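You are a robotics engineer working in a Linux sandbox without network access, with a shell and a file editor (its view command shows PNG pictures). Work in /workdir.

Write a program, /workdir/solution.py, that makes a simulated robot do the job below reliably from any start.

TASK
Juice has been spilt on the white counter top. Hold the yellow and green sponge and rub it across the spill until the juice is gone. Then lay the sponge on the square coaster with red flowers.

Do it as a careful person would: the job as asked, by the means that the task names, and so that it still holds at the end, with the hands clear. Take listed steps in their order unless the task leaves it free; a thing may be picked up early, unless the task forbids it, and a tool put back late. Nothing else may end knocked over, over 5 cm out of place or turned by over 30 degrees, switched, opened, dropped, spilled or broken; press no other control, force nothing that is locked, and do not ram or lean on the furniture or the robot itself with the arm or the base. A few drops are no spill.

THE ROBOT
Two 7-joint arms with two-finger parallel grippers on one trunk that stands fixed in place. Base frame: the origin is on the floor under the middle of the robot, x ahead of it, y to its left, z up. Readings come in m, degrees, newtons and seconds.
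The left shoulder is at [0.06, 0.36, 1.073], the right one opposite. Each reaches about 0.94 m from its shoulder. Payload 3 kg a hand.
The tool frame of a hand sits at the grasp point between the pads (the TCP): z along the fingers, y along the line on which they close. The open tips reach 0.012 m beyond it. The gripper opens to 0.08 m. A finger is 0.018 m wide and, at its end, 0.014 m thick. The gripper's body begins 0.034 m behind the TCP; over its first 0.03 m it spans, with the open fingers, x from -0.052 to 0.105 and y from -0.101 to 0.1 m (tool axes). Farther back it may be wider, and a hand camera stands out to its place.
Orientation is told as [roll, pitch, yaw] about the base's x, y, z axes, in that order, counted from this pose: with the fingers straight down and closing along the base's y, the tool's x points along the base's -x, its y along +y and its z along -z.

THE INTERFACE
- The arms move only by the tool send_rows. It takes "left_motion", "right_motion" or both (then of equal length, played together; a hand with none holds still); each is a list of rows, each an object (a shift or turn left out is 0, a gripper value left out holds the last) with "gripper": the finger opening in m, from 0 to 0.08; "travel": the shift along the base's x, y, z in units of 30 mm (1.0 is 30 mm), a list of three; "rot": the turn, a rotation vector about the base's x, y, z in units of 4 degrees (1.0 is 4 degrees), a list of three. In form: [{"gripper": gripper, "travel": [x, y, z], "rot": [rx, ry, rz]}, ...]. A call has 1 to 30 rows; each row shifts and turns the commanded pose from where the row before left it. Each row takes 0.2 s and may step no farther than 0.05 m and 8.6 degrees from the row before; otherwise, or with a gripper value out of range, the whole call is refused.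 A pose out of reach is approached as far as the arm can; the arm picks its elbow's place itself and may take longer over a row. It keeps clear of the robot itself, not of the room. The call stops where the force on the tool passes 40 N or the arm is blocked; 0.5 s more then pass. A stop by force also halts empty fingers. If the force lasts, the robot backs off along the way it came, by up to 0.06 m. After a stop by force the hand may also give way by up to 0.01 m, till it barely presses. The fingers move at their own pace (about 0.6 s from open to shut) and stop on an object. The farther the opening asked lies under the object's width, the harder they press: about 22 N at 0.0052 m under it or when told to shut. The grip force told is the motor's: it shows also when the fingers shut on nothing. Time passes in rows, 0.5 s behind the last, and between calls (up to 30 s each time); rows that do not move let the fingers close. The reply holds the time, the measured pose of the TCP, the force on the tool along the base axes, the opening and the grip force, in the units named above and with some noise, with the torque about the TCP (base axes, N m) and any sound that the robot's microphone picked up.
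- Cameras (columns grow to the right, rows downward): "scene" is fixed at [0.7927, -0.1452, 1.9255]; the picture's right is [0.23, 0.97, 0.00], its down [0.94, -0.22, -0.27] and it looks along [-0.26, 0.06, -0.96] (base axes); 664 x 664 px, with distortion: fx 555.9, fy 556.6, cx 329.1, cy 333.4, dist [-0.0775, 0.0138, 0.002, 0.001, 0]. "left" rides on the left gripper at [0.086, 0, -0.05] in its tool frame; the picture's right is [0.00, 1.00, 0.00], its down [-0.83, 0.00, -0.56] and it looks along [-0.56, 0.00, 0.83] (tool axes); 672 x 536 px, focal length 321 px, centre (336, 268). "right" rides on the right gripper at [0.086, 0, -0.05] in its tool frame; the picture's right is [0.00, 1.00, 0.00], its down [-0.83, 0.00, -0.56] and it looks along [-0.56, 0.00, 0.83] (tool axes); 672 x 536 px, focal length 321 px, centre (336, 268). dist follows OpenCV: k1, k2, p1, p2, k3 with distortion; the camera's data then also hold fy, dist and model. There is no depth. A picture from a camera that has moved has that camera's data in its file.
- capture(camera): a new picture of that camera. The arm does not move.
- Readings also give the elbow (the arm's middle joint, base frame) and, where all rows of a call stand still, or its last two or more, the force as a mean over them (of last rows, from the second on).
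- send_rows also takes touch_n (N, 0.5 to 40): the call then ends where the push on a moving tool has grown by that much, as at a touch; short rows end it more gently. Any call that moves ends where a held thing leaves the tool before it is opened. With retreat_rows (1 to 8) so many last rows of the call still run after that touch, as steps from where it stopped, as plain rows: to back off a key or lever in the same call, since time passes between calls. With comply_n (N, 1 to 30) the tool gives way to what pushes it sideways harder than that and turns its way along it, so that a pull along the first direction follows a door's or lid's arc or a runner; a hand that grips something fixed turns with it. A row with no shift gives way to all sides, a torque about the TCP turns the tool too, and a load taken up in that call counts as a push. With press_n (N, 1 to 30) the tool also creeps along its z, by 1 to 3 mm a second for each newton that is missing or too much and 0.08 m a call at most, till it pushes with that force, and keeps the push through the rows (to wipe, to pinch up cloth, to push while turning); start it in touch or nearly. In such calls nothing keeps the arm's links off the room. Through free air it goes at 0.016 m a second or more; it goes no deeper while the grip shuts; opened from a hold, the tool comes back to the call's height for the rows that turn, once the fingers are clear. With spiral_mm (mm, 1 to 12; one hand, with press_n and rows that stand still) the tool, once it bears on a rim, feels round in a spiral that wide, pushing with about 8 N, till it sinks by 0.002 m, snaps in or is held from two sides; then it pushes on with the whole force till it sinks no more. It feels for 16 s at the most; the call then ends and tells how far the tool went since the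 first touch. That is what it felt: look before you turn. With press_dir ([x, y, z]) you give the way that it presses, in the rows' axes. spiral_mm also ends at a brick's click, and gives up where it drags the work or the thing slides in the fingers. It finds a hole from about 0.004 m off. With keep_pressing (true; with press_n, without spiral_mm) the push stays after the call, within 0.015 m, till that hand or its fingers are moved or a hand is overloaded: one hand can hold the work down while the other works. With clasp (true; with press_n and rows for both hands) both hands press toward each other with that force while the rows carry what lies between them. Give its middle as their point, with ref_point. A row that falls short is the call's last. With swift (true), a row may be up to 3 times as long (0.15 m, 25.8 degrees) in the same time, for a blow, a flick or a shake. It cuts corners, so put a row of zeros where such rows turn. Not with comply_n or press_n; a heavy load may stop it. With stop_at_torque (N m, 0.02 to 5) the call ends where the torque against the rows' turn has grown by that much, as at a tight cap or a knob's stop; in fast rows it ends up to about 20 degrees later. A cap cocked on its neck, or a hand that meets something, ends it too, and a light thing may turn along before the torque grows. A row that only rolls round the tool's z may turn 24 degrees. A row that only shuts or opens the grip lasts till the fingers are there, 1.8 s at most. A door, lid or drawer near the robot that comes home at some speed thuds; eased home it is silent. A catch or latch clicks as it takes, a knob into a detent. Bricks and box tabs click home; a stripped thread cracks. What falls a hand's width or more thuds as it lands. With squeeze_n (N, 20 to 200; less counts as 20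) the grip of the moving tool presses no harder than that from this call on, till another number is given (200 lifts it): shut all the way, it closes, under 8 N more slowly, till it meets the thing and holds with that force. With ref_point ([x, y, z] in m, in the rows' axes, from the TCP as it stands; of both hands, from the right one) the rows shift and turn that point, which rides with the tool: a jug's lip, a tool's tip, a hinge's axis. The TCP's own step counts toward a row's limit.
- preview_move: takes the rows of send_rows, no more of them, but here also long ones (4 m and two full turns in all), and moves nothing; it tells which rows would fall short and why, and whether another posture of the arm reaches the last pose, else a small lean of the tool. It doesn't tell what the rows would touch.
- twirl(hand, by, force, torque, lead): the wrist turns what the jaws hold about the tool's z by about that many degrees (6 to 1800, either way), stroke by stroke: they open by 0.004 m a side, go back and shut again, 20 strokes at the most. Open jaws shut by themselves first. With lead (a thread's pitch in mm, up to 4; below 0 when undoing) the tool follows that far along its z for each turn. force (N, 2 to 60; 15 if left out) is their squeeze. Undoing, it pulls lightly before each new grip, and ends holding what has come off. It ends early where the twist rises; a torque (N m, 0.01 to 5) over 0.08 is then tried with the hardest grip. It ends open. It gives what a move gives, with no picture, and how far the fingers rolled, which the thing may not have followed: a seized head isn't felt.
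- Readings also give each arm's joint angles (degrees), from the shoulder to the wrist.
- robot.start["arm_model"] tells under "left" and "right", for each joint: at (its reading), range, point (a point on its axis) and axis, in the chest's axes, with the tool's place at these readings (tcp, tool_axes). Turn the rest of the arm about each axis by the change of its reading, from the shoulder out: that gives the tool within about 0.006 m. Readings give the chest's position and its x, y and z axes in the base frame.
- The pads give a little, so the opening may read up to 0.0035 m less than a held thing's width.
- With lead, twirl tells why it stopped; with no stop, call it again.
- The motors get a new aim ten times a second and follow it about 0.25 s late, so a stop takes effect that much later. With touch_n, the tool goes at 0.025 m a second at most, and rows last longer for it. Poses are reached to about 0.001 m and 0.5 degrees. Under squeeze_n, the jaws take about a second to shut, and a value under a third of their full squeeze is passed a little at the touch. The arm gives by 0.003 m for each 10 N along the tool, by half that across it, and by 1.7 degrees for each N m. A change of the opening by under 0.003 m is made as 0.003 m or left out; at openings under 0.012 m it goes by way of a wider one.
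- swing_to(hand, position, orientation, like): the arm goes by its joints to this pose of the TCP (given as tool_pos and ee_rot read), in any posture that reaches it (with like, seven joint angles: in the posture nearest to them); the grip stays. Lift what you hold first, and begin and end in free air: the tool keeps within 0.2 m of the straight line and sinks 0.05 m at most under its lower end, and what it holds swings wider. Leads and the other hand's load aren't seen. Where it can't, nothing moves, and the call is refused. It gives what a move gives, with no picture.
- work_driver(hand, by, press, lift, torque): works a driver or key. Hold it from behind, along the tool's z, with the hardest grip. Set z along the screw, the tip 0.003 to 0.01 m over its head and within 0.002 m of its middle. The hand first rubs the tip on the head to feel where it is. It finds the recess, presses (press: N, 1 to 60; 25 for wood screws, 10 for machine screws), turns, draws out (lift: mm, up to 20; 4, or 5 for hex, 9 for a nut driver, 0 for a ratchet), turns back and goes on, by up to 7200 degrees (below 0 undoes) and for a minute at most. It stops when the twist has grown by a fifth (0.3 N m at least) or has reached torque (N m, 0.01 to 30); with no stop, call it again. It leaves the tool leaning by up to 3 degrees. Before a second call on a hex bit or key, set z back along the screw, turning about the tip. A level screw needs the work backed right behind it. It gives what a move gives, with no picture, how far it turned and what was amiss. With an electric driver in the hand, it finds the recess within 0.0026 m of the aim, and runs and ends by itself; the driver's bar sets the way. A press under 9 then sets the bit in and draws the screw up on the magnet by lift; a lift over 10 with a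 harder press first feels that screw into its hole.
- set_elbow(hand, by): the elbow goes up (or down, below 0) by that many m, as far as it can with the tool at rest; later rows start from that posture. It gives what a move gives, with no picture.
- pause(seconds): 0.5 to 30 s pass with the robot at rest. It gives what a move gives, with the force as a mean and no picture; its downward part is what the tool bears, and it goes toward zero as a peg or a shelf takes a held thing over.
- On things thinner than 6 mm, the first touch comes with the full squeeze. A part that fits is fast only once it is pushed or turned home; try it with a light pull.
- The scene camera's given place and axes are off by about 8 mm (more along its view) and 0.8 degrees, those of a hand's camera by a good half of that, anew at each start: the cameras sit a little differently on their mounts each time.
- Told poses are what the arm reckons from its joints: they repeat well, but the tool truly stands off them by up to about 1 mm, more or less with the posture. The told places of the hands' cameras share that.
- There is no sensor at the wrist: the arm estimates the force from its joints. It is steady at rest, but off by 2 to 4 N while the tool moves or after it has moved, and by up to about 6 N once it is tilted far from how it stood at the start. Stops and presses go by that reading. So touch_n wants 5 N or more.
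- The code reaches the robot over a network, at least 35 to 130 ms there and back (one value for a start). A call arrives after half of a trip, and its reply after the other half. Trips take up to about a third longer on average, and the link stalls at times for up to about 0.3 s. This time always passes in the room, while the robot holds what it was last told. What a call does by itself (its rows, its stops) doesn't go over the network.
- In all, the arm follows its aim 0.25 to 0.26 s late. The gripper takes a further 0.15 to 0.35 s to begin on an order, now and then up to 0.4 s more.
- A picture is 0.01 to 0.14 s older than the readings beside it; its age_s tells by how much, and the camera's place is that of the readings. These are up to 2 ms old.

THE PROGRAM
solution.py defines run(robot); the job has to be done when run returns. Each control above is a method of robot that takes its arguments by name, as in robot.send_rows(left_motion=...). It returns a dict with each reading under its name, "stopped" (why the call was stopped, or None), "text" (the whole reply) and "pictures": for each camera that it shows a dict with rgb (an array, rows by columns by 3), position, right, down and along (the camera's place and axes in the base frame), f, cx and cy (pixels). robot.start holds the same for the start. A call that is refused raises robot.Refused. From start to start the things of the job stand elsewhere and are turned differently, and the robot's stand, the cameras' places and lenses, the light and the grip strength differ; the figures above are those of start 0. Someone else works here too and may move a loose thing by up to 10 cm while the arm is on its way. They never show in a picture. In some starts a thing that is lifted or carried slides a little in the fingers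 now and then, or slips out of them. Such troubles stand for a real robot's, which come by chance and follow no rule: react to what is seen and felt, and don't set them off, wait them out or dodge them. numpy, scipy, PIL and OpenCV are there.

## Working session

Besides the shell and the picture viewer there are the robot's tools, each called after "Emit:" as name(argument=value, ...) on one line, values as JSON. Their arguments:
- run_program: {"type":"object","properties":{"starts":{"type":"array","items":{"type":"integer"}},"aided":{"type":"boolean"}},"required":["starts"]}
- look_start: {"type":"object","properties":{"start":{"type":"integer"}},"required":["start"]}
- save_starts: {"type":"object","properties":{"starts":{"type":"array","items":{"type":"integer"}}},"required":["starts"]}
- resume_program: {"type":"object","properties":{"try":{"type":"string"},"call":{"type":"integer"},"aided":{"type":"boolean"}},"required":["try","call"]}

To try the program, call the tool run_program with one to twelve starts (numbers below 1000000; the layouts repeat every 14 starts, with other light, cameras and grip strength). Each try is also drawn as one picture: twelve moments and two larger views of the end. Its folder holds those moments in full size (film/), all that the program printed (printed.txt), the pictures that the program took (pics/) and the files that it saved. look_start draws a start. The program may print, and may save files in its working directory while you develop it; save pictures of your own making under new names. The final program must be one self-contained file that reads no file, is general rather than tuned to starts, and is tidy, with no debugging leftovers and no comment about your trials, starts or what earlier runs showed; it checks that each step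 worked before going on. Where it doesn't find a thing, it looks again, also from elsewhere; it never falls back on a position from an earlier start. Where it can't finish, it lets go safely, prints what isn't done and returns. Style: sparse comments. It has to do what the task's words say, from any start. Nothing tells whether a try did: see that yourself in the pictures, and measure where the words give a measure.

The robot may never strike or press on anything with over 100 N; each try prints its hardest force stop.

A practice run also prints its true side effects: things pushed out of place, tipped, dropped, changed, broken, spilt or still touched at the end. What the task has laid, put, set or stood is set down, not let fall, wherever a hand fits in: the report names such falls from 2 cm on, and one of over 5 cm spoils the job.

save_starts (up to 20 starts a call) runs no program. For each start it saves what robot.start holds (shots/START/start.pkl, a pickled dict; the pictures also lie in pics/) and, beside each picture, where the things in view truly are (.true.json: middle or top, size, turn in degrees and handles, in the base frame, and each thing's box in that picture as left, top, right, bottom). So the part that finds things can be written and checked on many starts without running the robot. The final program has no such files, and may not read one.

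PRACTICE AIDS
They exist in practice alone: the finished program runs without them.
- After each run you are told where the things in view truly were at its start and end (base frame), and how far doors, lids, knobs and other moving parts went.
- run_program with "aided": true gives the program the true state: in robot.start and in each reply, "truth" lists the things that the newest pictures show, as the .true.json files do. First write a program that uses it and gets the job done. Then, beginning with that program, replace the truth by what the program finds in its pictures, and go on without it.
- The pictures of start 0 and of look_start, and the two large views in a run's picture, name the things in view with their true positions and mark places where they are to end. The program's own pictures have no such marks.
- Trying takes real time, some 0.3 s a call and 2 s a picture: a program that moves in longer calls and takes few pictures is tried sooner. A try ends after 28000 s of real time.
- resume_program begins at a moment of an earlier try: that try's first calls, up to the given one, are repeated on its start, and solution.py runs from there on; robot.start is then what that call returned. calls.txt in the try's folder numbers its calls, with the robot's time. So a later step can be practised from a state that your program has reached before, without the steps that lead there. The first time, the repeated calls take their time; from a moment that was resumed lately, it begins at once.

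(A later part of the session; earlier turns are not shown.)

Emit:
run_program(starts=[46,7010,7011,7012,7013,7006,7001])

```text
start 46: the program ran to its end; ended at 80 s after 62 calls; force stops 0; side effects: none; picture: runs/026_start46/film.png
truly, at the start (base frame, m): sponge middle [0.942, -0.206, 0.926]; floral coaster middle [0.537, 0.059, 0.912], turned -130.0 degrees; tape end middle [0.66, 0.348, 1.016], its own corners [[0.697, 0.335, 1.032], [0.636, 0.38, 1.003], [0.621, 0.36, 1.003], [0.683, 0.315, 1.032]], 100% lying open; tape hub middle [0.709, 0.311, 0.989], turned 54.0 degrees; tape roll middle [0.709, 0.311, 0.988], turned 54.0 degrees; tape dispenser middle [0.704, 0.315, 0.961], turned -36.0 degrees; gumball machine lid middle [0.759, 0.439, 1.107], turned -123.0 degrees; gumball middle [0.738, 0.41, 1.022], turned -45.0 degrees; gumball middle [0.728, 0.422, 1.021], turned -45.0 degrees; gumball middle [0.751, 0.404, 1.021], turned -45.0 degrees; gumball middle [0.767, 0.399, 1.028], turned -45.0 degrees; gumball middle [0.766, 0.414, 1.031], turned -45.0 degrees; gumball middle [0.743, 0.42, 1.011], turned -45.0 degrees; gumball middle [0.727, 0.442, 1.02], turned -45.0 degrees; gumball middle [0.738, 0.443, 1.029], turned -45.0 degrees; gumball middle [0.734, 0.432, 1.011], turned -45.0 degrees
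truly, at the end (base frame, m): sponge middle [0.539, 0.063, 0.931]; floral coaster middle [0.537, 0.059, 0.912], turned -130.0 degrees
truly, parts that move: top left unit drawer slides from 0 (shut) to 475 (open) mm: 0 at the start, 0 to 0 on the way, 0 at the end; tear bar turns from 0 (shut) to 35 (open) degrees: -0.4 at the start, -0.4 to -0.4 on the way, -0.4 at the end; second left unit drawer slides from 0 (shut) to 475 (open) mm: 0 at the start, 0 to 0 on the way, 0 at the end; left cupboard door turns from 0 (shut) to 108 (open) degrees: 0 at the start, 0 to 0 on the way, 0 at the end; first stirring spring turns from 0 (shut) to 100 (open) degrees: -0 at the start, -0 to -0 on the way, -0 at the end
Done.

start 7010: the program ran to its end; ended at 79 s after 60 calls; force stops 0; side effects: none; picture: runs/026_start7010/film.png
truly, at the start (base frame, m): sponge middle [0.857, 0.023, 0.926]; floral coaster middle [0.517, 0.025, 0.912], turned 127.0 degrees; tape end middle [0.624, 0.312, 1.016], its own corners [[0.662, 0.3, 1.032], [0.601, 0.345, 1.003], [0.586, 0.325, 1.003], [0.647, 0.28, 1.032]], 100% lying open; tape hub middle [0.674, 0.276, 0.989], turned 54.0 degrees; tape roll middle [0.674, 0.276, 0.988], turned 54.0 degrees; gumball machine lid middle [0.724, 0.404, 1.107], turned -123.0 degrees; gumball middle [0.693, 0.386, 1.021], turned -45.0 degrees; gumball middle [0.702, 0.375, 1.022], turned -45.0 degrees; gumball middle [0.687, 0.419, 1.026], turned -45.0 degrees; gumball middle [0.692, 0.407, 1.02], turned -45.0 degrees; gumball middle [0.716, 0.369, 1.021], turned -45.0 degrees; gumball middle [0.703, 0.408, 1.029], turned -45.0 degrees; tape dispenser middle [0.668, 0.28, 0.961], turned -36.0 degrees; gumball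 middle [0.698, 0.396, 1.011], turned -45.0 degrees; gumball middle [0.708, 0.385, 1.011], turned -45.0 degrees; gumball middle [0.732, 0.364, 1.028], turned -45.0 degrees
truly, at the end (base frame, m): sponge middle [0.516, 0.023, 0.931]; floral coaster middle [0.517, 0.025, 0.912], turned 127.0 degrees; gumball machine lid middle [0.724, 0.404, 1.107], turned -123.0 degrees; tape end middle [0.624, 0.312, 1.016], its own corners [[0.662, 0.3, 1.032], [0.601, 0.345, 1.003], [0.586, 0.325, 1.003], [0.647, 0.28, 1.032]], 100% lying open
truly, parts that move: tear bar turns from 0 (shut) to 35 (open) degrees: -0.4 at the start, -0.4 to -0.4 on the way, -0.4 at the end
Done.

start 7011: the program ran to its end; ended at 80 s after 66 calls; force stops 0; side effects: none; picture: runs/026_start7011/film.png
truly, at the start (base frame, m): sponge middle [0.902, -0.302, 0.926]; floral coaster middle [0.503, 0.071, 0.912], turned -85.0 degrees; tape end middle [0.589, 0.277, 1.016], its own corners [[0.627, 0.265, 1.032], [0.565, 0.31, 1.003], [0.551, 0.29, 1.003], [0.612, 0.245, 1.032]], 100% lying open; tape hub middle [0.638, 0.241, 0.989], turned 54.0 degrees; tape roll middle [0.638, 0.241, 0.988], turned 54.0 degrees; gumball machine lid middle [0.688, 0.369, 1.107], turned -123.0 degrees; gumball middle [0.697, 0.329, 1.028], turned -45.0 degrees; gumball middle [0.681, 0.334, 1.021], turned -45.0 degrees; gumball middle [0.667, 0.34, 1.022], turned -45.0 degrees; gumball middle [0.695, 0.344, 1.031], turned -45.0 degrees; tape dispenser middle [0.633, 0.245, 0.961], turned -36.0 degrees; gumball middle [0.71, 0.336, 1.027], turned -45.0 degrees; gumball middle [0.657, 0.351, 1.021], turned -45.0 degrees; gumball middle [0.699, 0.339, 1.017], turned -45.0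 degrees; gumball middle [0.686, 0.344, 1.011], turned -45.0 degrees; gumball middle [0.706, 0.354, 1.03], turned -45.0 degrees
truly, at the end (base frame, m): sponge middle [0.508, 0.066, 0.931]; floral coaster middle [0.503, 0.071, 0.912], turned -85.0 degrees; gumball machine lid middle [0.688, 0.369, 1.107], turned -123.0 degrees; tape end middle [0.589, 0.277, 1.016], its own corners [[0.627, 0.265, 1.032], [0.565, 0.31, 1.003], [0.551, 0.29, 1.003], [0.612, 0.245, 1.032]], 100% lying open; gumball middle [0.652, 0.384, 1.026], turned -45.0 degrees; gumball middle [0.66, 0.396, 1.025], turned -45.0 degrees; gumball middle [0.656, 0.372, 1.02], turned -45.0 degrees
truly, parts that move: top left unit drawer slides from 0 (shut) to 475 (open) mm: 0 at the start, 0 to 0 on the way, 0 at the end; tear bar turns from 0 (shut) to 35 (open) degrees: -0.4 at the start, -0.4 to -0.4 on the way, -0.4 at the end; second left unit drawer slides from 0 (shut) to 475 (open) mm: 0 at the start, 0 to 0 on the way, 0 at the end
Done.

start 7012: the program ran to its end; ended at 82 s after 67 calls; force stops 0; side effects: none; picture: runs/026_start7012/film.png
truly, at the start (base frame, m): sponge middle [0.926, -0.339, 0.926]; floral coaster middle [0.605, 0.145, 0.912], turned 22.0 degrees; tape end middle [0.66, 0.277, 1.016], its own corners [[0.697, 0.265, 1.032], [0.636, 0.31, 1.003], [0.621, 0.29, 1.003], [0.683, 0.245, 1.032]], 100% lying open; tape hub middle [0.709, 0.24, 0.989], turned 54.0 degrees; tape roll middle [0.709, 0.24, 0.988], turned 54.0 degrees; tape dispenser middle [0.704, 0.244, 0.961], turned -36.0 degrees; gumball machine lid middle [0.759, 0.369, 1.107], turned -123.0 degrees; gumball middle [0.738, 0.34, 1.022], turned -45.0 degrees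; gumball middle [0.728, 0.351, 1.021], turned -45.0 degrees; gumball middle [0.751, 0.333, 1.021], turned -45.0 degrees; gumball middle [0.767, 0.328, 1.028], turned -45.0 degrees; gumball middle [0.727, 0.371, 1.02], turned -45.0 degrees; gumball middle [0.743, 0.349, 1.011], turned -45.0 degrees; gumball middle [0.722, 0.384, 1.026], turned -45.0 degrees; gumball middle [0.734, 0.361, 1.011], turned -45.0 degrees; gumball middle [0.738, 0.372, 1.029], turned -45.0 degrees
truly, at the end (base frame, m): sponge middle [0.611, 0.141, 0.931]; floral coaster middle [0.605, 0.145, 0.912], turned 22.0 degrees
truly, parts that move: top left unit drawer slides from 0 (shut) to 475 (open) mm: 0 at the start, 0 to 0 on the way, 0 at the end; tear bar turns from 0 (shut) to 35 (open) degrees: -0.4 at the start, -0.4 to -0.4 on the way, -0.4 at the end; second left unit drawer slides from 0 (shut) to 475 (open) mm: 0 at the start, 0 to 0 on the way, 0 at the end; first stirring spring turns from 0 (shut) to 100 (open) degrees: -0 at the start, -0 to -0 on the way, -0 at the end
Done.

start 7013: the program ran to its end; ended at 97 s after 86 calls; force stops 0; side effects: none; picture: runs/026_start7013/film.png
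truly, at the start (base frame, m): sponge middle [0.88, -0.242, 0.926]; floral coaster middle [0.879, 0.08, 0.912], turned 11.0 degrees; tape end middle [0.66, 0.277, 1.016], its own corners [[0.697, 0.265, 1.032], [0.636, 0.31, 1.003], [0.621, 0.29, 1.003], [0.683, 0.245, 1.032]], 100% lying open; gumball machine lid middle [0.759, 0.369, 1.107], turned -123.0 degrees; gumball middle [0.728, 0.351, 1.021], turned -45.0 degrees; gumball middle [0.738, 0.34, 1.022], turned -45.0 degrees; gumball middle [0.751, 0.333, 1.021], turned -45.0 degrees; gumball middle [0.722, 0.384, 1.026], turned -45.0 degrees; gumball middle [0.738, 0.372, 1.029], turned -45.0 degrees; gumball middle [0.727, 0.371, 1.02], turned -45.0 degrees; tape hub middle [0.709, 0.24, 0.989], turned 54.0 degrees; tape roll middle [0.709, 0.24, 0.988], turned 54.0 degrees; gumball middle [0.767, 0.328, 1.028], turned -45.0 degrees; gumball middle [0.766, 0.344, 1.031], turned -45.0 degrees; gumball middle [0.734, 0.361, 1.011], turned -45.0 degrees; gumball middle [0.743, 0.349, 1.011], turned -45.0 degrees
truly, at the end (base frame, m): sponge middle [0.877, 0.079, 0.931]; floral coaster middle [0.879, 0.08, 0.912], turned 11.0 degrees
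truly, parts that move: top left unit drawer slides from 0 (shut) to 475 (open) mm: 0 at the start, 0 to 0 on the way, 0 at the end; tear bar turns from 0 (shut) to 35 (open) degrees: -0.4 at the start, -0.4 to -0.4 on the way, -0.4 at the end
Done.

start 7006: the program ran to its end; ended at 74 s after 66 calls; force stops 0; side effects: none; picture: runs/026_start7006/film.png
truly, at the start (base frame, m): sponge middle [0.953, -0.255, 0.926]; floral coaster middle [0.533, 0.151, 0.912], turned -166.0 degrees; tape end middle [0.66, 0.348, 1.016], its own corners [[0.697, 0.335, 1.032], [0.636, 0.38, 1.003], [0.621, 0.36, 1.003], [0.683, 0.315, 1.032]], 100% lying open; tape hub middle [0.709, 0.311, 0.989], turned 54.0 degrees; tape roll middle [0.709, 0.311, 0.988], turned 54.0 degrees; tape dispenser middle [0.704, 0.315, 0.961], turned -36.0 degrees; gumball middle [0.738, 0.41, 1.022], turned -45.0 degrees; gumball middle [0.751, 0.404, 1.021], turned -45.0 degrees; gumball middle [0.728, 0.422, 1.021], turned -45.0 degrees; gumball middle [0.767, 0.399, 1.028], turned -45.0 degrees; gumball machine lid middle [0.759, 0.439, 1.107], turned -123.0 degrees; gumball middle [0.743, 0.42, 1.011], turned -45.0 degrees; gumball middle [0.766, 0.414, 1.031], turned -45.0 degrees; gumball middle [0.757, 0.414, 1.011], turned -45.0 degrees; gumball middle [0.734, 0.432, 1.011], turned -45.0 degrees; gumball middle [0.77, 0.409, 1.017], turned -45.0 degrees
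truly, at the end (base frame, m): sponge middle [0.534, 0.15, 0.931]; floral coaster middle [0.533, 0.152, 0.912], turned -166.0 degrees
truly, parts that move: top left unit drawer slides from 0 (shut) to 475 (open) mm: 0 at the start, 0 to 0 on the way, 0 at the end; tear bar turns from 0 (shut) to 35 (open) degrees: -0.5 at the start, -0.5 to -0.5 on the way, -0.5 at the end; second left unit drawer slides from 0 (shut) to 475 (open) mm: 0 at the start, 0 to 0 on the way, 0 at the end; gumball machine crank turns from 0 (shut) to 360 (open) degrees: -0 at the start, -0 to -0 on the way, -0 at the end
Done.

start 7001: the program ran to its end; ended at 78 s after 66 calls; force stops 0; side effects: none; picture: runs/026_start7001/film.png
truly, at the start (base frame, m): sponge middle [0.89, -0.304, 0.926]; floral coaster middle [0.501, 0.086, 0.912], turned -69.0 degrees; tape end middle [0.624, 0.312, 1.016], its own corners [[0.662, 0.3, 1.032], [0.601, 0.345, 1.003], [0.586, 0.325, 1.003], [0.647, 0.28, 1.032]], 100% lying open; tape hub middle [0.674, 0.276, 0.989], turned 54.0 degrees; tape roll middle [0.674, 0.276, 0.988], turned 54.0 degrees; gumball machine lid middle [0.724, 0.404, 1.107], turned -123.0 degrees; tape dispenser middle [0.668, 0.28, 0.961], turned -36.0 degrees; gumball middle [0.702, 0.375, 1.022], turned -45.0 degrees; gumball middle [0.693, 0.387, 1.021], turned -45.0 degrees; gumball middle [0.716, 0.369, 1.021], turned -45.0 degrees; gumball middle [0.732, 0.364, 1.028], turned -45.0 degrees; gumball middle [0.73, 0.379, 1.031], turned -45.0 degrees; gumball middle [0.708, 0.385, 1.011], turned -45.0 degrees; gumball middle [0.691, 0.407, 1.02], turned -45.0 degrees; gumball middle [0.703, 0.408, 1.029], turned -45.0 degrees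; gumball middle [0.698, 0.397, 1.011], turned -45.0 degrees
truly, at the end (base frame, m): sponge middle [0.499, 0.085, 0.931]; floral coaster middle [0.501, 0.086, 0.912], turned -69.0 degrees; tape end middle [0.624, 0.312, 1.016], its own corners [[0.662, 0.3, 1.032], [0.601, 0.345, 1.003], [0.586, 0.325, 1.003], [0.647, 0.28, 1.032]], 100% lying open; gumball machine lid middle [0.724, 0.404, 1.107], turned -123.0 degrees
truly, parts that move: top left unit drawer slides from 0 (shut) to 475 (open) mm: 0 at the start, 0 to 0 on the way, 0 at the end; tear bar turns from 0 (shut) to 35 (open) degrees: -0.4 at the start, -0.4 to -0.4 on the way, -0.4 at the end; second left unit drawer slides from 0 (shut) to 475 (open) mm: 0 at the start, 0 to 0 on the way, 0 at the end
Done.
```

Emit:
run_program(starts=[7000,7002,7003,7005,7007,7008,7009])

```text
start 7000: the program ran to its end; ended at 78 s after 66 calls; force stops 0; side effects: none; picture: runs/027_start7000/film.png
truly, at the start (base frame, m): sponge middle [0.839, -0.344, 0.926]; floral coaster middle [0.46, 0.136, 0.912], turned 33.0 degrees; tape end middle [0.624, 0.383, 1.016], its own corners [[0.662, 0.371, 1.032], [0.601, 0.416, 1.003], [0.586, 0.396, 1.003], [0.647, 0.351, 1.032]], 100% lying open; tape hub middle [0.674, 0.346, 0.989], turned 54.0 degrees; tape roll middle [0.674, 0.346, 0.988], turned 54.0 degrees; gumball machine lid middle [0.724, 0.475, 1.107], turned -123.0 degrees; gumball middle [0.732, 0.434, 1.028], turned -45.0 degrees; gumball middle [0.702, 0.446, 1.022], turned -45.0 degrees; gumball middle [0.716, 0.439, 1.021], turned -45.0 degrees; gumball middle [0.693, 0.457, 1.021], turned -45.0 degrees; tape dispenser middle [0.668, 0.35, 0.961], turned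 -36.0 degrees; gumball middle [0.73, 0.45, 1.031], turned -45.0 degrees; gumball middle [0.746, 0.442, 1.027], turned -45.0 degrees; gumball middle [0.734, 0.444, 1.017], turned -45.0 degrees; first stirring spring middle [0.723, 0.461, 1.024], turned to -0.0 degrees (shut 0.0, open 100.0); gumball middle [0.703, 0.478, 1.029], turned -45.0 degrees
truly, at the end (base frame, m): sponge middle [0.46, 0.136, 0.931]; floral coaster middle [0.46, 0.136, 0.912], turned 33.0 degrees; tape end middle [0.624, 0.383, 1.016], its own corners [[0.662, 0.371, 1.032], [0.601, 0.416, 1.003], [0.586, 0.396, 1.003], [0.647, 0.351, 1.032]], 100% lying open; gumball machine lid middle [0.724, 0.475, 1.107], turned -123.0 degrees
truly, parts that move: first stirring spring turns from 0 (shut) to 100 (open) degrees: -0 at the start, -0 to -0 on the way, -0 at the end; top left unit drawer slides from 0 (shut) to 475 (open) mm: 0 at the start, 0 to 0 on the way, 0 at the end; second left unit drawer slides from 0 (shut) to 475 (open) mm: 0 at the start, 0 to 0 on the way, 0 at the end; tear bar turns from 0 (shut) to 35 (open) degrees: -0.4 at the start, -0.4 to -0.4 on the way, -0.4 at the end
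Done.

start 7002: the program ran to its end; ended at 77 s after 66 calls; force stops 0; side effects: none; picture: runs/027_start7002/film.png
truly, at the start (base frame, m): sponge middle [0.743, -0.183, 0.926]; floral coaster middle [0.487, 0.1, 0.912], turned 37.0 degrees; gumball machine lid middle [0.724, 0.404, 1.107], turned -123.0 degrees; tape end middle [0.624, 0.312, 1.016], its own corners [[0.662, 0.3, 1.032], [0.601, 0.345, 1.003], [0.586, 0.325, 1.003], [0.647, 0.28, 1.032]], 100% lying open; tape hub middle [0.674, 0.276, 0.989], turned 54.0 degrees; tape roll middle [0.674, 0.276, 0.988], turned 54.0 degrees; gumball middle [0.732, 0.364, 1.028], turned -45.0 degrees; gumball middle [0.702, 0.375, 1.022], turned -45.0 degrees; gumball middle [0.716, 0.369, 1.021], turned -45.0 degrees; gumball middle [0.693, 0.386, 1.021], turned -45.0 degrees; gumball middle [0.73, 0.379, 1.031], turned -45.0 degrees; gumball middle [0.746, 0.371, 1.027], turned -45.0 degrees; gumball middle [0.703, 0.408, 1.029], turned -45.0 degrees; first stirring spring middle [0.723, 0.39, 1.024], turned to -0.0 degrees (shut 0.0, open 100.0); gumball middle [0.731, 0.398, 1.033], turned -45.0 degrees; gumball middle [0.734, 0.374, 1.017], turned -45.0 degrees
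truly, at the end (base frame, m): sponge middle [0.488, 0.098, 0.931]; floral coaster middle [0.487, 0.1, 0.912], turned 37.0 degrees; gumball machine lid middle [0.724, 0.404, 1.107], turned -123.0 degrees; tape end middle [0.624, 0.312, 1.016], its own corners [[0.662, 0.3, 1.032], [0.601, 0.345, 1.003], [0.586, 0.325, 1.003], [0.647, 0.28, 1.032]], 100% lying open
truly, parts that move: first stirring spring turns from 0 (shut) to 100 (open) degrees: -0 at the start, -0 to -0 on the way, -0 at the end; top left unit drawer slides from 0 (shut) to 475 (open) mm: 0 at the start, 0 to 0 on the way, 0 at the end; tear bar turns from 0 (shut) to 35 (open) degrees: -0.4 at the start, -0.4 to -0.4 on the way, -0.4 at the end
Done.

start 7003: the program ran to its end; ended at 80 s after 67 calls; force stops 0; side effects: none; picture: runs/027_start7003/film.png
truly, at the start (base frame, m): sponge middle [0.592, -0.119, 0.926]; floral coaster middle [0.378, 0.1, 0.912], turned -40.0 degrees; tape end middle [0.589, 0.348, 1.016], its own corners [[0.626, 0.336, 1.032], [0.565, 0.381, 1.003], [0.551, 0.361, 1.003], [0.612, 0.316, 1.032]], 100% lying open; tape hub middle [0.638, 0.311, 0.989], turned 54.0 degrees; tape roll middle [0.638, 0.311, 0.988], turned 54.0 degrees; tape dispenser middle [0.633, 0.315, 0.961], turned -36.0 degrees; gumball machine lid middle [0.688, 0.44, 1.107], turned -123.0 degrees; gumball middle [0.667, 0.411, 1.022], turned -45.0 degrees; gumball middle [0.681, 0.404, 1.021], turned -45.0 degrees; gumball middle [0.657, 0.422, 1.021], turned -45.0 degrees; gumball middle [0.697, 0.399, 1.028], turned -45.0 degrees; gumball middle [0.695, 0.415, 1.031], turned -45.0 degrees; gumball middle [0.672, 0.42, 1.011], turned -45.0 degrees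; gumball middle [0.663, 0.432, 1.011], turned -45.0 degrees; gumball middle [0.656, 0.442, 1.02], turned -45.0 degrees; gumball middle [0.699, 0.409, 1.017], turned -45.0 degrees
truly, at the end (base frame, m): sponge middle [0.379, 0.101, 0.931]; floral coaster middle [0.378, 0.1, 0.912], turned -40.0 degrees; gumball machine lid middle [0.688, 0.44, 1.107], turned -123.0 degrees; tape end middle [0.589, 0.348, 1.016], its own corners [[0.626, 0.336, 1.032], [0.565, 0.381, 1.003], [0.551, 0.361, 1.003], [0.612, 0.316, 1.032]], 100% lying open; gumball middle [0.652, 0.455, 1.026], turned -45.0 degrees; gumball middle [0.66, 0.467, 1.025], turned -45.0 degrees; gumball middle [0.656, 0.442, 1.02], turned -45.0 degrees; gumball middle [0.657, 0.422, 1.021], turned -45.0 degrees; gumball middle [0.671, 0.463, 1.035], turned -45.0 degrees; gumball middle [0.667, 0.443, 1.029], turned -45.0 degrees; gumball middle [0.674, 0.478, 1.03], turned -45.0 degrees
truly, parts that move: left cupboard door turns from 0 (shut) to 108 (open) degrees: 0 at the start, 0 to 0 on the way, 0 at the end; tear bar turns from 0 (shut) to 35 (open) degrees: -0.4 at the start, -0.4 to -0.4 on the way, -0.4 at the end
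Done.

start 7005: the program ran to its end; ended at 74 s after 66 calls; force stops 0; side effects: none; picture: runs/027_start7005/film.png
truly, at the start (base frame, m): sponge middle [0.8, -0.106, 0.926]; floral coaster middle [0.493, -0.022, 0.912], turned 17.0 degrees; tape end middle [0.589, 0.348, 1.016], its own corners [[0.626, 0.336, 1.032], [0.565, 0.381, 1.003], [0.551, 0.361, 1.003], [0.612, 0.316, 1.032]], 100% lying open; tape hub middle [0.638, 0.311, 0.989], turned 54.0 degrees; tape roll middle [0.638, 0.311, 0.988], turned 54.0 degrees; tape dispenser middle [0.633, 0.315, 0.961], turned -36.0 degrees; gumball middle [0.667, 0.411, 1.022], turned -45.0 degrees; gumball machine lid middle [0.688, 0.44, 1.107], turned -123.0 degrees; gumball middle [0.681, 0.404, 1.021], turned -45.0 degrees; gumball middle [0.657, 0.422, 1.021], turned -45.0 degrees; gumball middle [0.697, 0.399, 1.028], turned -45.0 degrees; gumball middle [0.695, 0.415, 1.031], turned -45.0 degrees; gumball middle [0.672, 0.42, 1.011], turned -45.0 degrees; gumball middle [0.686, 0.414, 1.011], turned -45.0 degrees; gumball middle [0.699, 0.409, 1.017], turned -45.0 degrees; gumball middle [0.663, 0.432, 1.011], turned -45.0 degrees
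truly, at the end (base frame, m): sponge middle [0.495, -0.021, 0.931]; floral coaster middle [0.493, -0.022, 0.912], turned 17.0 degrees; gumball machine lid middle [0.688, 0.44, 1.107], turned -123.0 degrees; tape end middle [0.589, 0.348, 1.016], its own corners [[0.626, 0.336, 1.032], [0.565, 0.381, 1.003], [0.551, 0.361, 1.003], [0.612, 0.316, 1.032]], 100% lying open; gumball middle [0.652, 0.455, 1.026], turned -45.0 degrees; gumball middle [0.66, 0.467, 1.025], turned -45.0 degrees; gumball middle [0.656, 0.442, 1.02], turned -45.0 degrees; gumball middle [0.657, 0.422, 1.021], turned -45.0 degrees; gumball middle [0.671, 0.463, 1.035], turned -45.0 degrees; gumball middle [0.667, 0.443, 1.029], turned -45.0 degrees
truly, parts that move: tear bar turns from 0 (shut) to 35 (open) degrees: -0.4 at the start, -0.4 to -0.4 on the way, -0.4 at the end; top left unit drawer slides from 0 (shut) to 475 (open) mm: 0 at the start, 0 to 0 on the way, 0 at the end
Done.

start 7007: the program ran to its end; ended at 73 s after 66 calls; force stops 0; side effects: none; picture: runs/027_start7007/film.png
truly, at the start (base frame, m): sponge middle [0.699, -0.255, 0.926]; floral coaster middle [0.43, 0.043, 0.912], turned 17.0 degrees; tape end middle [0.66, 0.277, 1.016], its own corners [[0.697, 0.265, 1.032], [0.636, 0.31, 1.003], [0.621, 0.29, 1.003], [0.682, 0.245, 1.032]], 100% lying open; tape hub middle [0.709, 0.241, 0.989], turned 54.0 degrees; tape roll middle [0.709, 0.241, 0.988], turned 54.0 degrees; tape dispenser middle [0.704, 0.245, 0.961], turned -36.0 degrees; gumball middle [0.738, 0.34, 1.022], turned -45.0 degrees; gumball middle [0.728, 0.351, 1.021], turned -45.0 degrees; gumball middle [0.751, 0.334, 1.021], turned -45.0 degrees; gumball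 middle [0.767, 0.329, 1.028], turned -45.0 degrees; gumball machine lid middle [0.759, 0.369, 1.107], turned -123.0 degrees; gumball middle [0.743, 0.35, 1.011], turned -45.0 degrees; gumball middle [0.727, 0.372, 1.02], turned -45.0 degrees; gumball middle [0.734, 0.361, 1.011], turned -45.0 degrees; gumball middle [0.766, 0.344, 1.031], turned -45.0 degrees; gumball middle [0.757, 0.344, 1.011], turned -45.0 degrees
truly, at the end (base frame, m): sponge middle [0.431, 0.04, 0.931]; floral coaster middle [0.43, 0.043, 0.912], turned 17.0 degrees
truly, parts that move: top left unit drawer slides from 0 (shut) to 475 (open) mm: 0 at the start, 0 to 0 on the way, 0 at the end; tear bar turns from 0 (shut) to 35 (open) degrees: -0.5 at the start, -0.5 to -0.5 on the way, -0.5 at the end
Done.

start 7008: the program ran to its end; ended at 77 s after 66 calls; force stops 0; side effects: none; picture: runs/027_start7008/film.png
truly, at the start (base frame, m): sponge middle [0.767, -0.086, 0.926]; floral coaster middle [0.326, 0.094, 0.912], turned 168.0 degrees; tape end middle [0.589, 0.348, 1.016], its own corners [[0.627, 0.335, 1.032], [0.566, 0.38, 1.003], [0.551, 0.36, 1.003], [0.612, 0.315, 1.032]], 100% lying open; gumball machine lid middle [0.688, 0.439, 1.107], turned -123.0 degrees; tape hub middle [0.639, 0.311, 0.989], turned 54.0 degrees; tape roll middle [0.639, 0.311, 0.988], turned 54.0 degrees; gumball middle [0.667, 0.41, 1.022], turned -45.0 degrees; gumball middle [0.657, 0.422, 1.021], turned -45.0 degrees; gumball middle [0.681, 0.404, 1.021], turned -45.0 degrees; gumball middle [0.697, 0.399, 1.028], turned -45.0 degrees; gumball middle [0.695, 0.414, 1.031], turned -45.0 degrees; gumball middle [0.668, 0.443, 1.029], turned -45.0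 degrees; gumball middle [0.656, 0.442, 1.02], turned -45.0 degrees; gumball middle [0.652, 0.455, 1.026], turned -45.0 degrees; gumball middle [0.672, 0.42, 1.011], turned -45.0 degrees; first stirring spring middle [0.688, 0.425, 1.024], turned to -0.0 degrees (shut 0.0, open 100.0)
truly, at the end (base frame, m): sponge middle [0.329, 0.096, 0.931]; floral coaster middle [0.326, 0.094, 0.912], turned 168.0 degrees; gumball machine lid middle [0.688, 0.439, 1.107], turned -123.0 degrees; tape end middle [0.589, 0.348, 1.016], its own corners [[0.627, 0.335, 1.032], [0.566, 0.38, 1.003], [0.551, 0.36, 1.003], [0.612, 0.315, 1.032]], 100% lying open; gumball middle [0.652, 0.455, 1.026], turned -45.0 degrees; gumball middle [0.661, 0.467, 1.025], turned -45.0 degrees; gumball middle [0.656, 0.442, 1.02], turned -45.0 degrees; gumball middle [0.657, 0.422, 1.021], turned -45.0 degrees; gumball middle [0.671, 0.463, 1.035], turned -45.0 degrees; gumball middle [0.668, 0.443, 1.029], turned -45.0 degrees; gumball middle [0.674, 0.477, 1.03], turned -45.0 degrees
truly, parts that move: first stirring spring turns from 0 (shut) to 100 (open) degrees: -0 at the start, -0 to -0 on the way, -0 at the end; tear bar turns from 0 (shut) to 35 (open) degrees: -0.4 at the start, -0.4 to -0.4 on the way, -0.4 at the end; top left unit drawer slides from 0 (shut) to 475 (open) mm: 0 at the start, 0 to 0 on the way, 0 at the end; second left unit drawer slides from 0 (shut) to 475 (open) mm: 0 at the start, 0 to 0 on the way, 0 at the end
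Done.

start 7009: the program ran to its end; ended at 76 s after 66 calls; force stops 0; side effects: none; picture: runs/027_start7009/film.png
truly, at the start (base frame, m): sponge middle [0.589, 0.022, 0.926]; floral coaster middle [0.452, 0.241, 0.912], turned 34.0 degrees; tape end middle [0.624, 0.383, 1.016], its own corners [[0.662, 0.371, 1.032], [0.601, 0.416, 1.003], [0.586, 0.396, 1.003], [0.647, 0.351, 1.032]], 100% lying open; gumball machine lid middle [0.724, 0.475, 1.107], turned -123.0 degrees; gumball middle [0.693, 0.457, 1.021], turned -45.0 degrees; tape hub middle [0.674, 0.347, 0.989], turned 54.0 degrees; tape roll middle [0.674, 0.347, 0.988], turned 54.0 degrees; gumball middle [0.687, 0.49, 1.026], turned -45.0 degrees; gumball middle [0.702, 0.446, 1.022], turned -45.0 degrees; gumball middle [0.691, 0.478, 1.02], turned -45.0 degrees; gumball middle [0.703, 0.479, 1.029], turned -45.0 degrees; gumball middle [0.698, 0.467, 1.011], turned -45.0 degrees; gumball middle [0.716, 0.44, 1.021], turned -45.0 degrees; gumball middle [0.696, 0.502, 1.025], turned -45.0 degrees; gumball middle [0.706, 0.498, 1.035], turned -45.0 degrees; gumball middle [0.71, 0.475, 1.016], turned -45.0 degrees
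truly, at the end (base frame, m): sponge middle [0.451, 0.243, 0.931]; floral coaster middle [0.452, 0.241, 0.912], turned 34.0 degrees; tape end middle [0.624, 0.383, 1.016], its own corners [[0.662, 0.371, 1.032], [0.601, 0.416, 1.003], [0.586, 0.396, 1.003], [0.647, 0.351, 1.032]], 100% lying open; gumball machine lid middle [0.724, 0.475, 1.107], turned -123.0 degrees
truly, parts that move: left cupboard door turns from 0 (shut) to 108 (open) degrees: 0 at the start, 0 to 0 on the way, 0 at the end; tear bar turns from 0 (shut) to 35 (open) degrees: -0.5 at the start, -0.5 to -0.5 on the way, -0.5 at the end; gumball machine crank turns from 0 (shut) to 360 (open) degrees: -0 at the start, -0 to -0 on the way, -0 at the end
Done.
```

```bash
cd /workdir/dev; python3 t15.py ../runs/026_* ../runs/027_* | awk '{print $1,$8,$10}'; cd ..; md5sum solution.py
```

```text
026_start46 0.007 0.399
026_start7001 0.008 0.407
026_start7006 0.007 0.386
026_start7010 0.008 0.396
026_start7011 0.003 0.404
026_start7012 0.01 0.403
026_start7013 0.007 0.411
027_start7000 0.008 0.394
027_start7002 0.006 0.402
027_start7003 0.01 0.416
027_start7005 0.009 0.402
027_start7007 0.007 0.395
027_start7008 0.01 0.409
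027_start7009 0.009 0.396
0694793398807e5e4807edac55271991  solution.py
```

View /tmp/m.png

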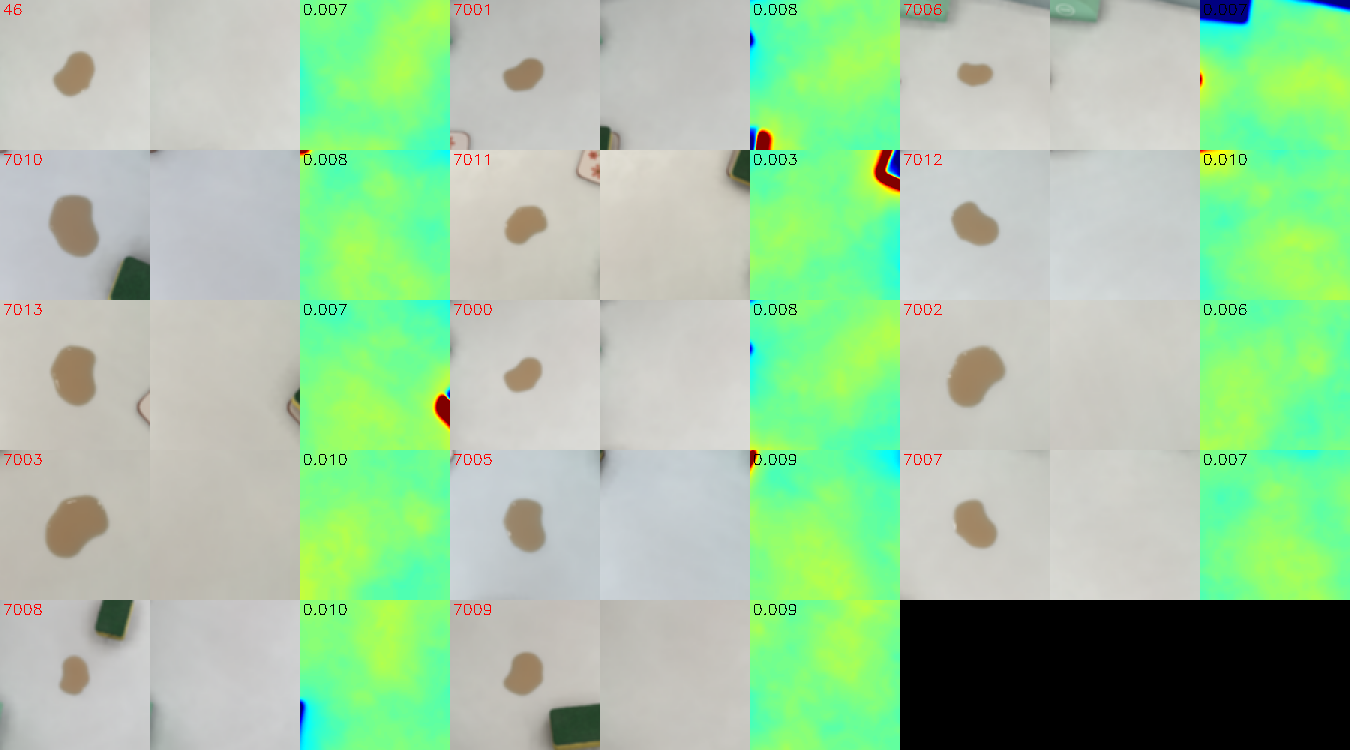

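```bash
cd /workdir && md5sum solution.py dev/final_v2.py && python3 -m py_compile solution.py && echo compiled && wc -l solution.py && grep -nE "open\(|pickle|np\.load|imread|imwrite|truth|dbg|stage" solution.py; echo "grep rc $?"; grep -n "#" solution.py | head -60
```

```text
0694793398807e5e4807edac55271991  solution.py
0694793398807e5e4807edac55271991  dev/final_v2.py
compiled
1163 solution.py
grep rc 1
17:# A green that lacks blue less than this share of its lack of red is too bluish for the sponge.
27:# Where the finger pads show in a hand camera that sits truly: middle (camera axes), distance apart.
30:# Pitch of the hand, and how far the sponge's middle lies ahead of the TCP. Leaning adds reach.
31:# The camera sticks out on one side, so a steep lean needs the hand turned half round (pitch > 0).
36:# The hand as balls: x, y, z (tool frame) and radius.
50:# ---------------------------------------------------------------- geometry
129:# ---------------------------------------------------------------- pictures
251:# ---------------------------------------------------------------- the sponge
300:        # Seen at a slant, the green face pales.
342:# ---------------------------------------------------------------- the coaster
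407:# ---------------------------------------------------------------- the juice
442:# ---------------------------------------------------------------- planning
466:        # Nothing hangs in the air far from its foot.
555:# ---------------------------------------------------------------- the robot
607:                # The fingers sinking into the soft sponge is reported as its loss, too.
677:# ---------------------------------------------------------------- the job
698:    # ---- getting about
735:            # Leaning further spares the wrist while the hand gains height for the swing.
769:    # ---- finding things
847:    # ---- choosing poses
916:            # Pressed any nearer to its edge, the sponge would roll over.
931:    # ---- the steps
1008:        # A sponge that has slid down the fingers looks smaller, and would drag things along.
```

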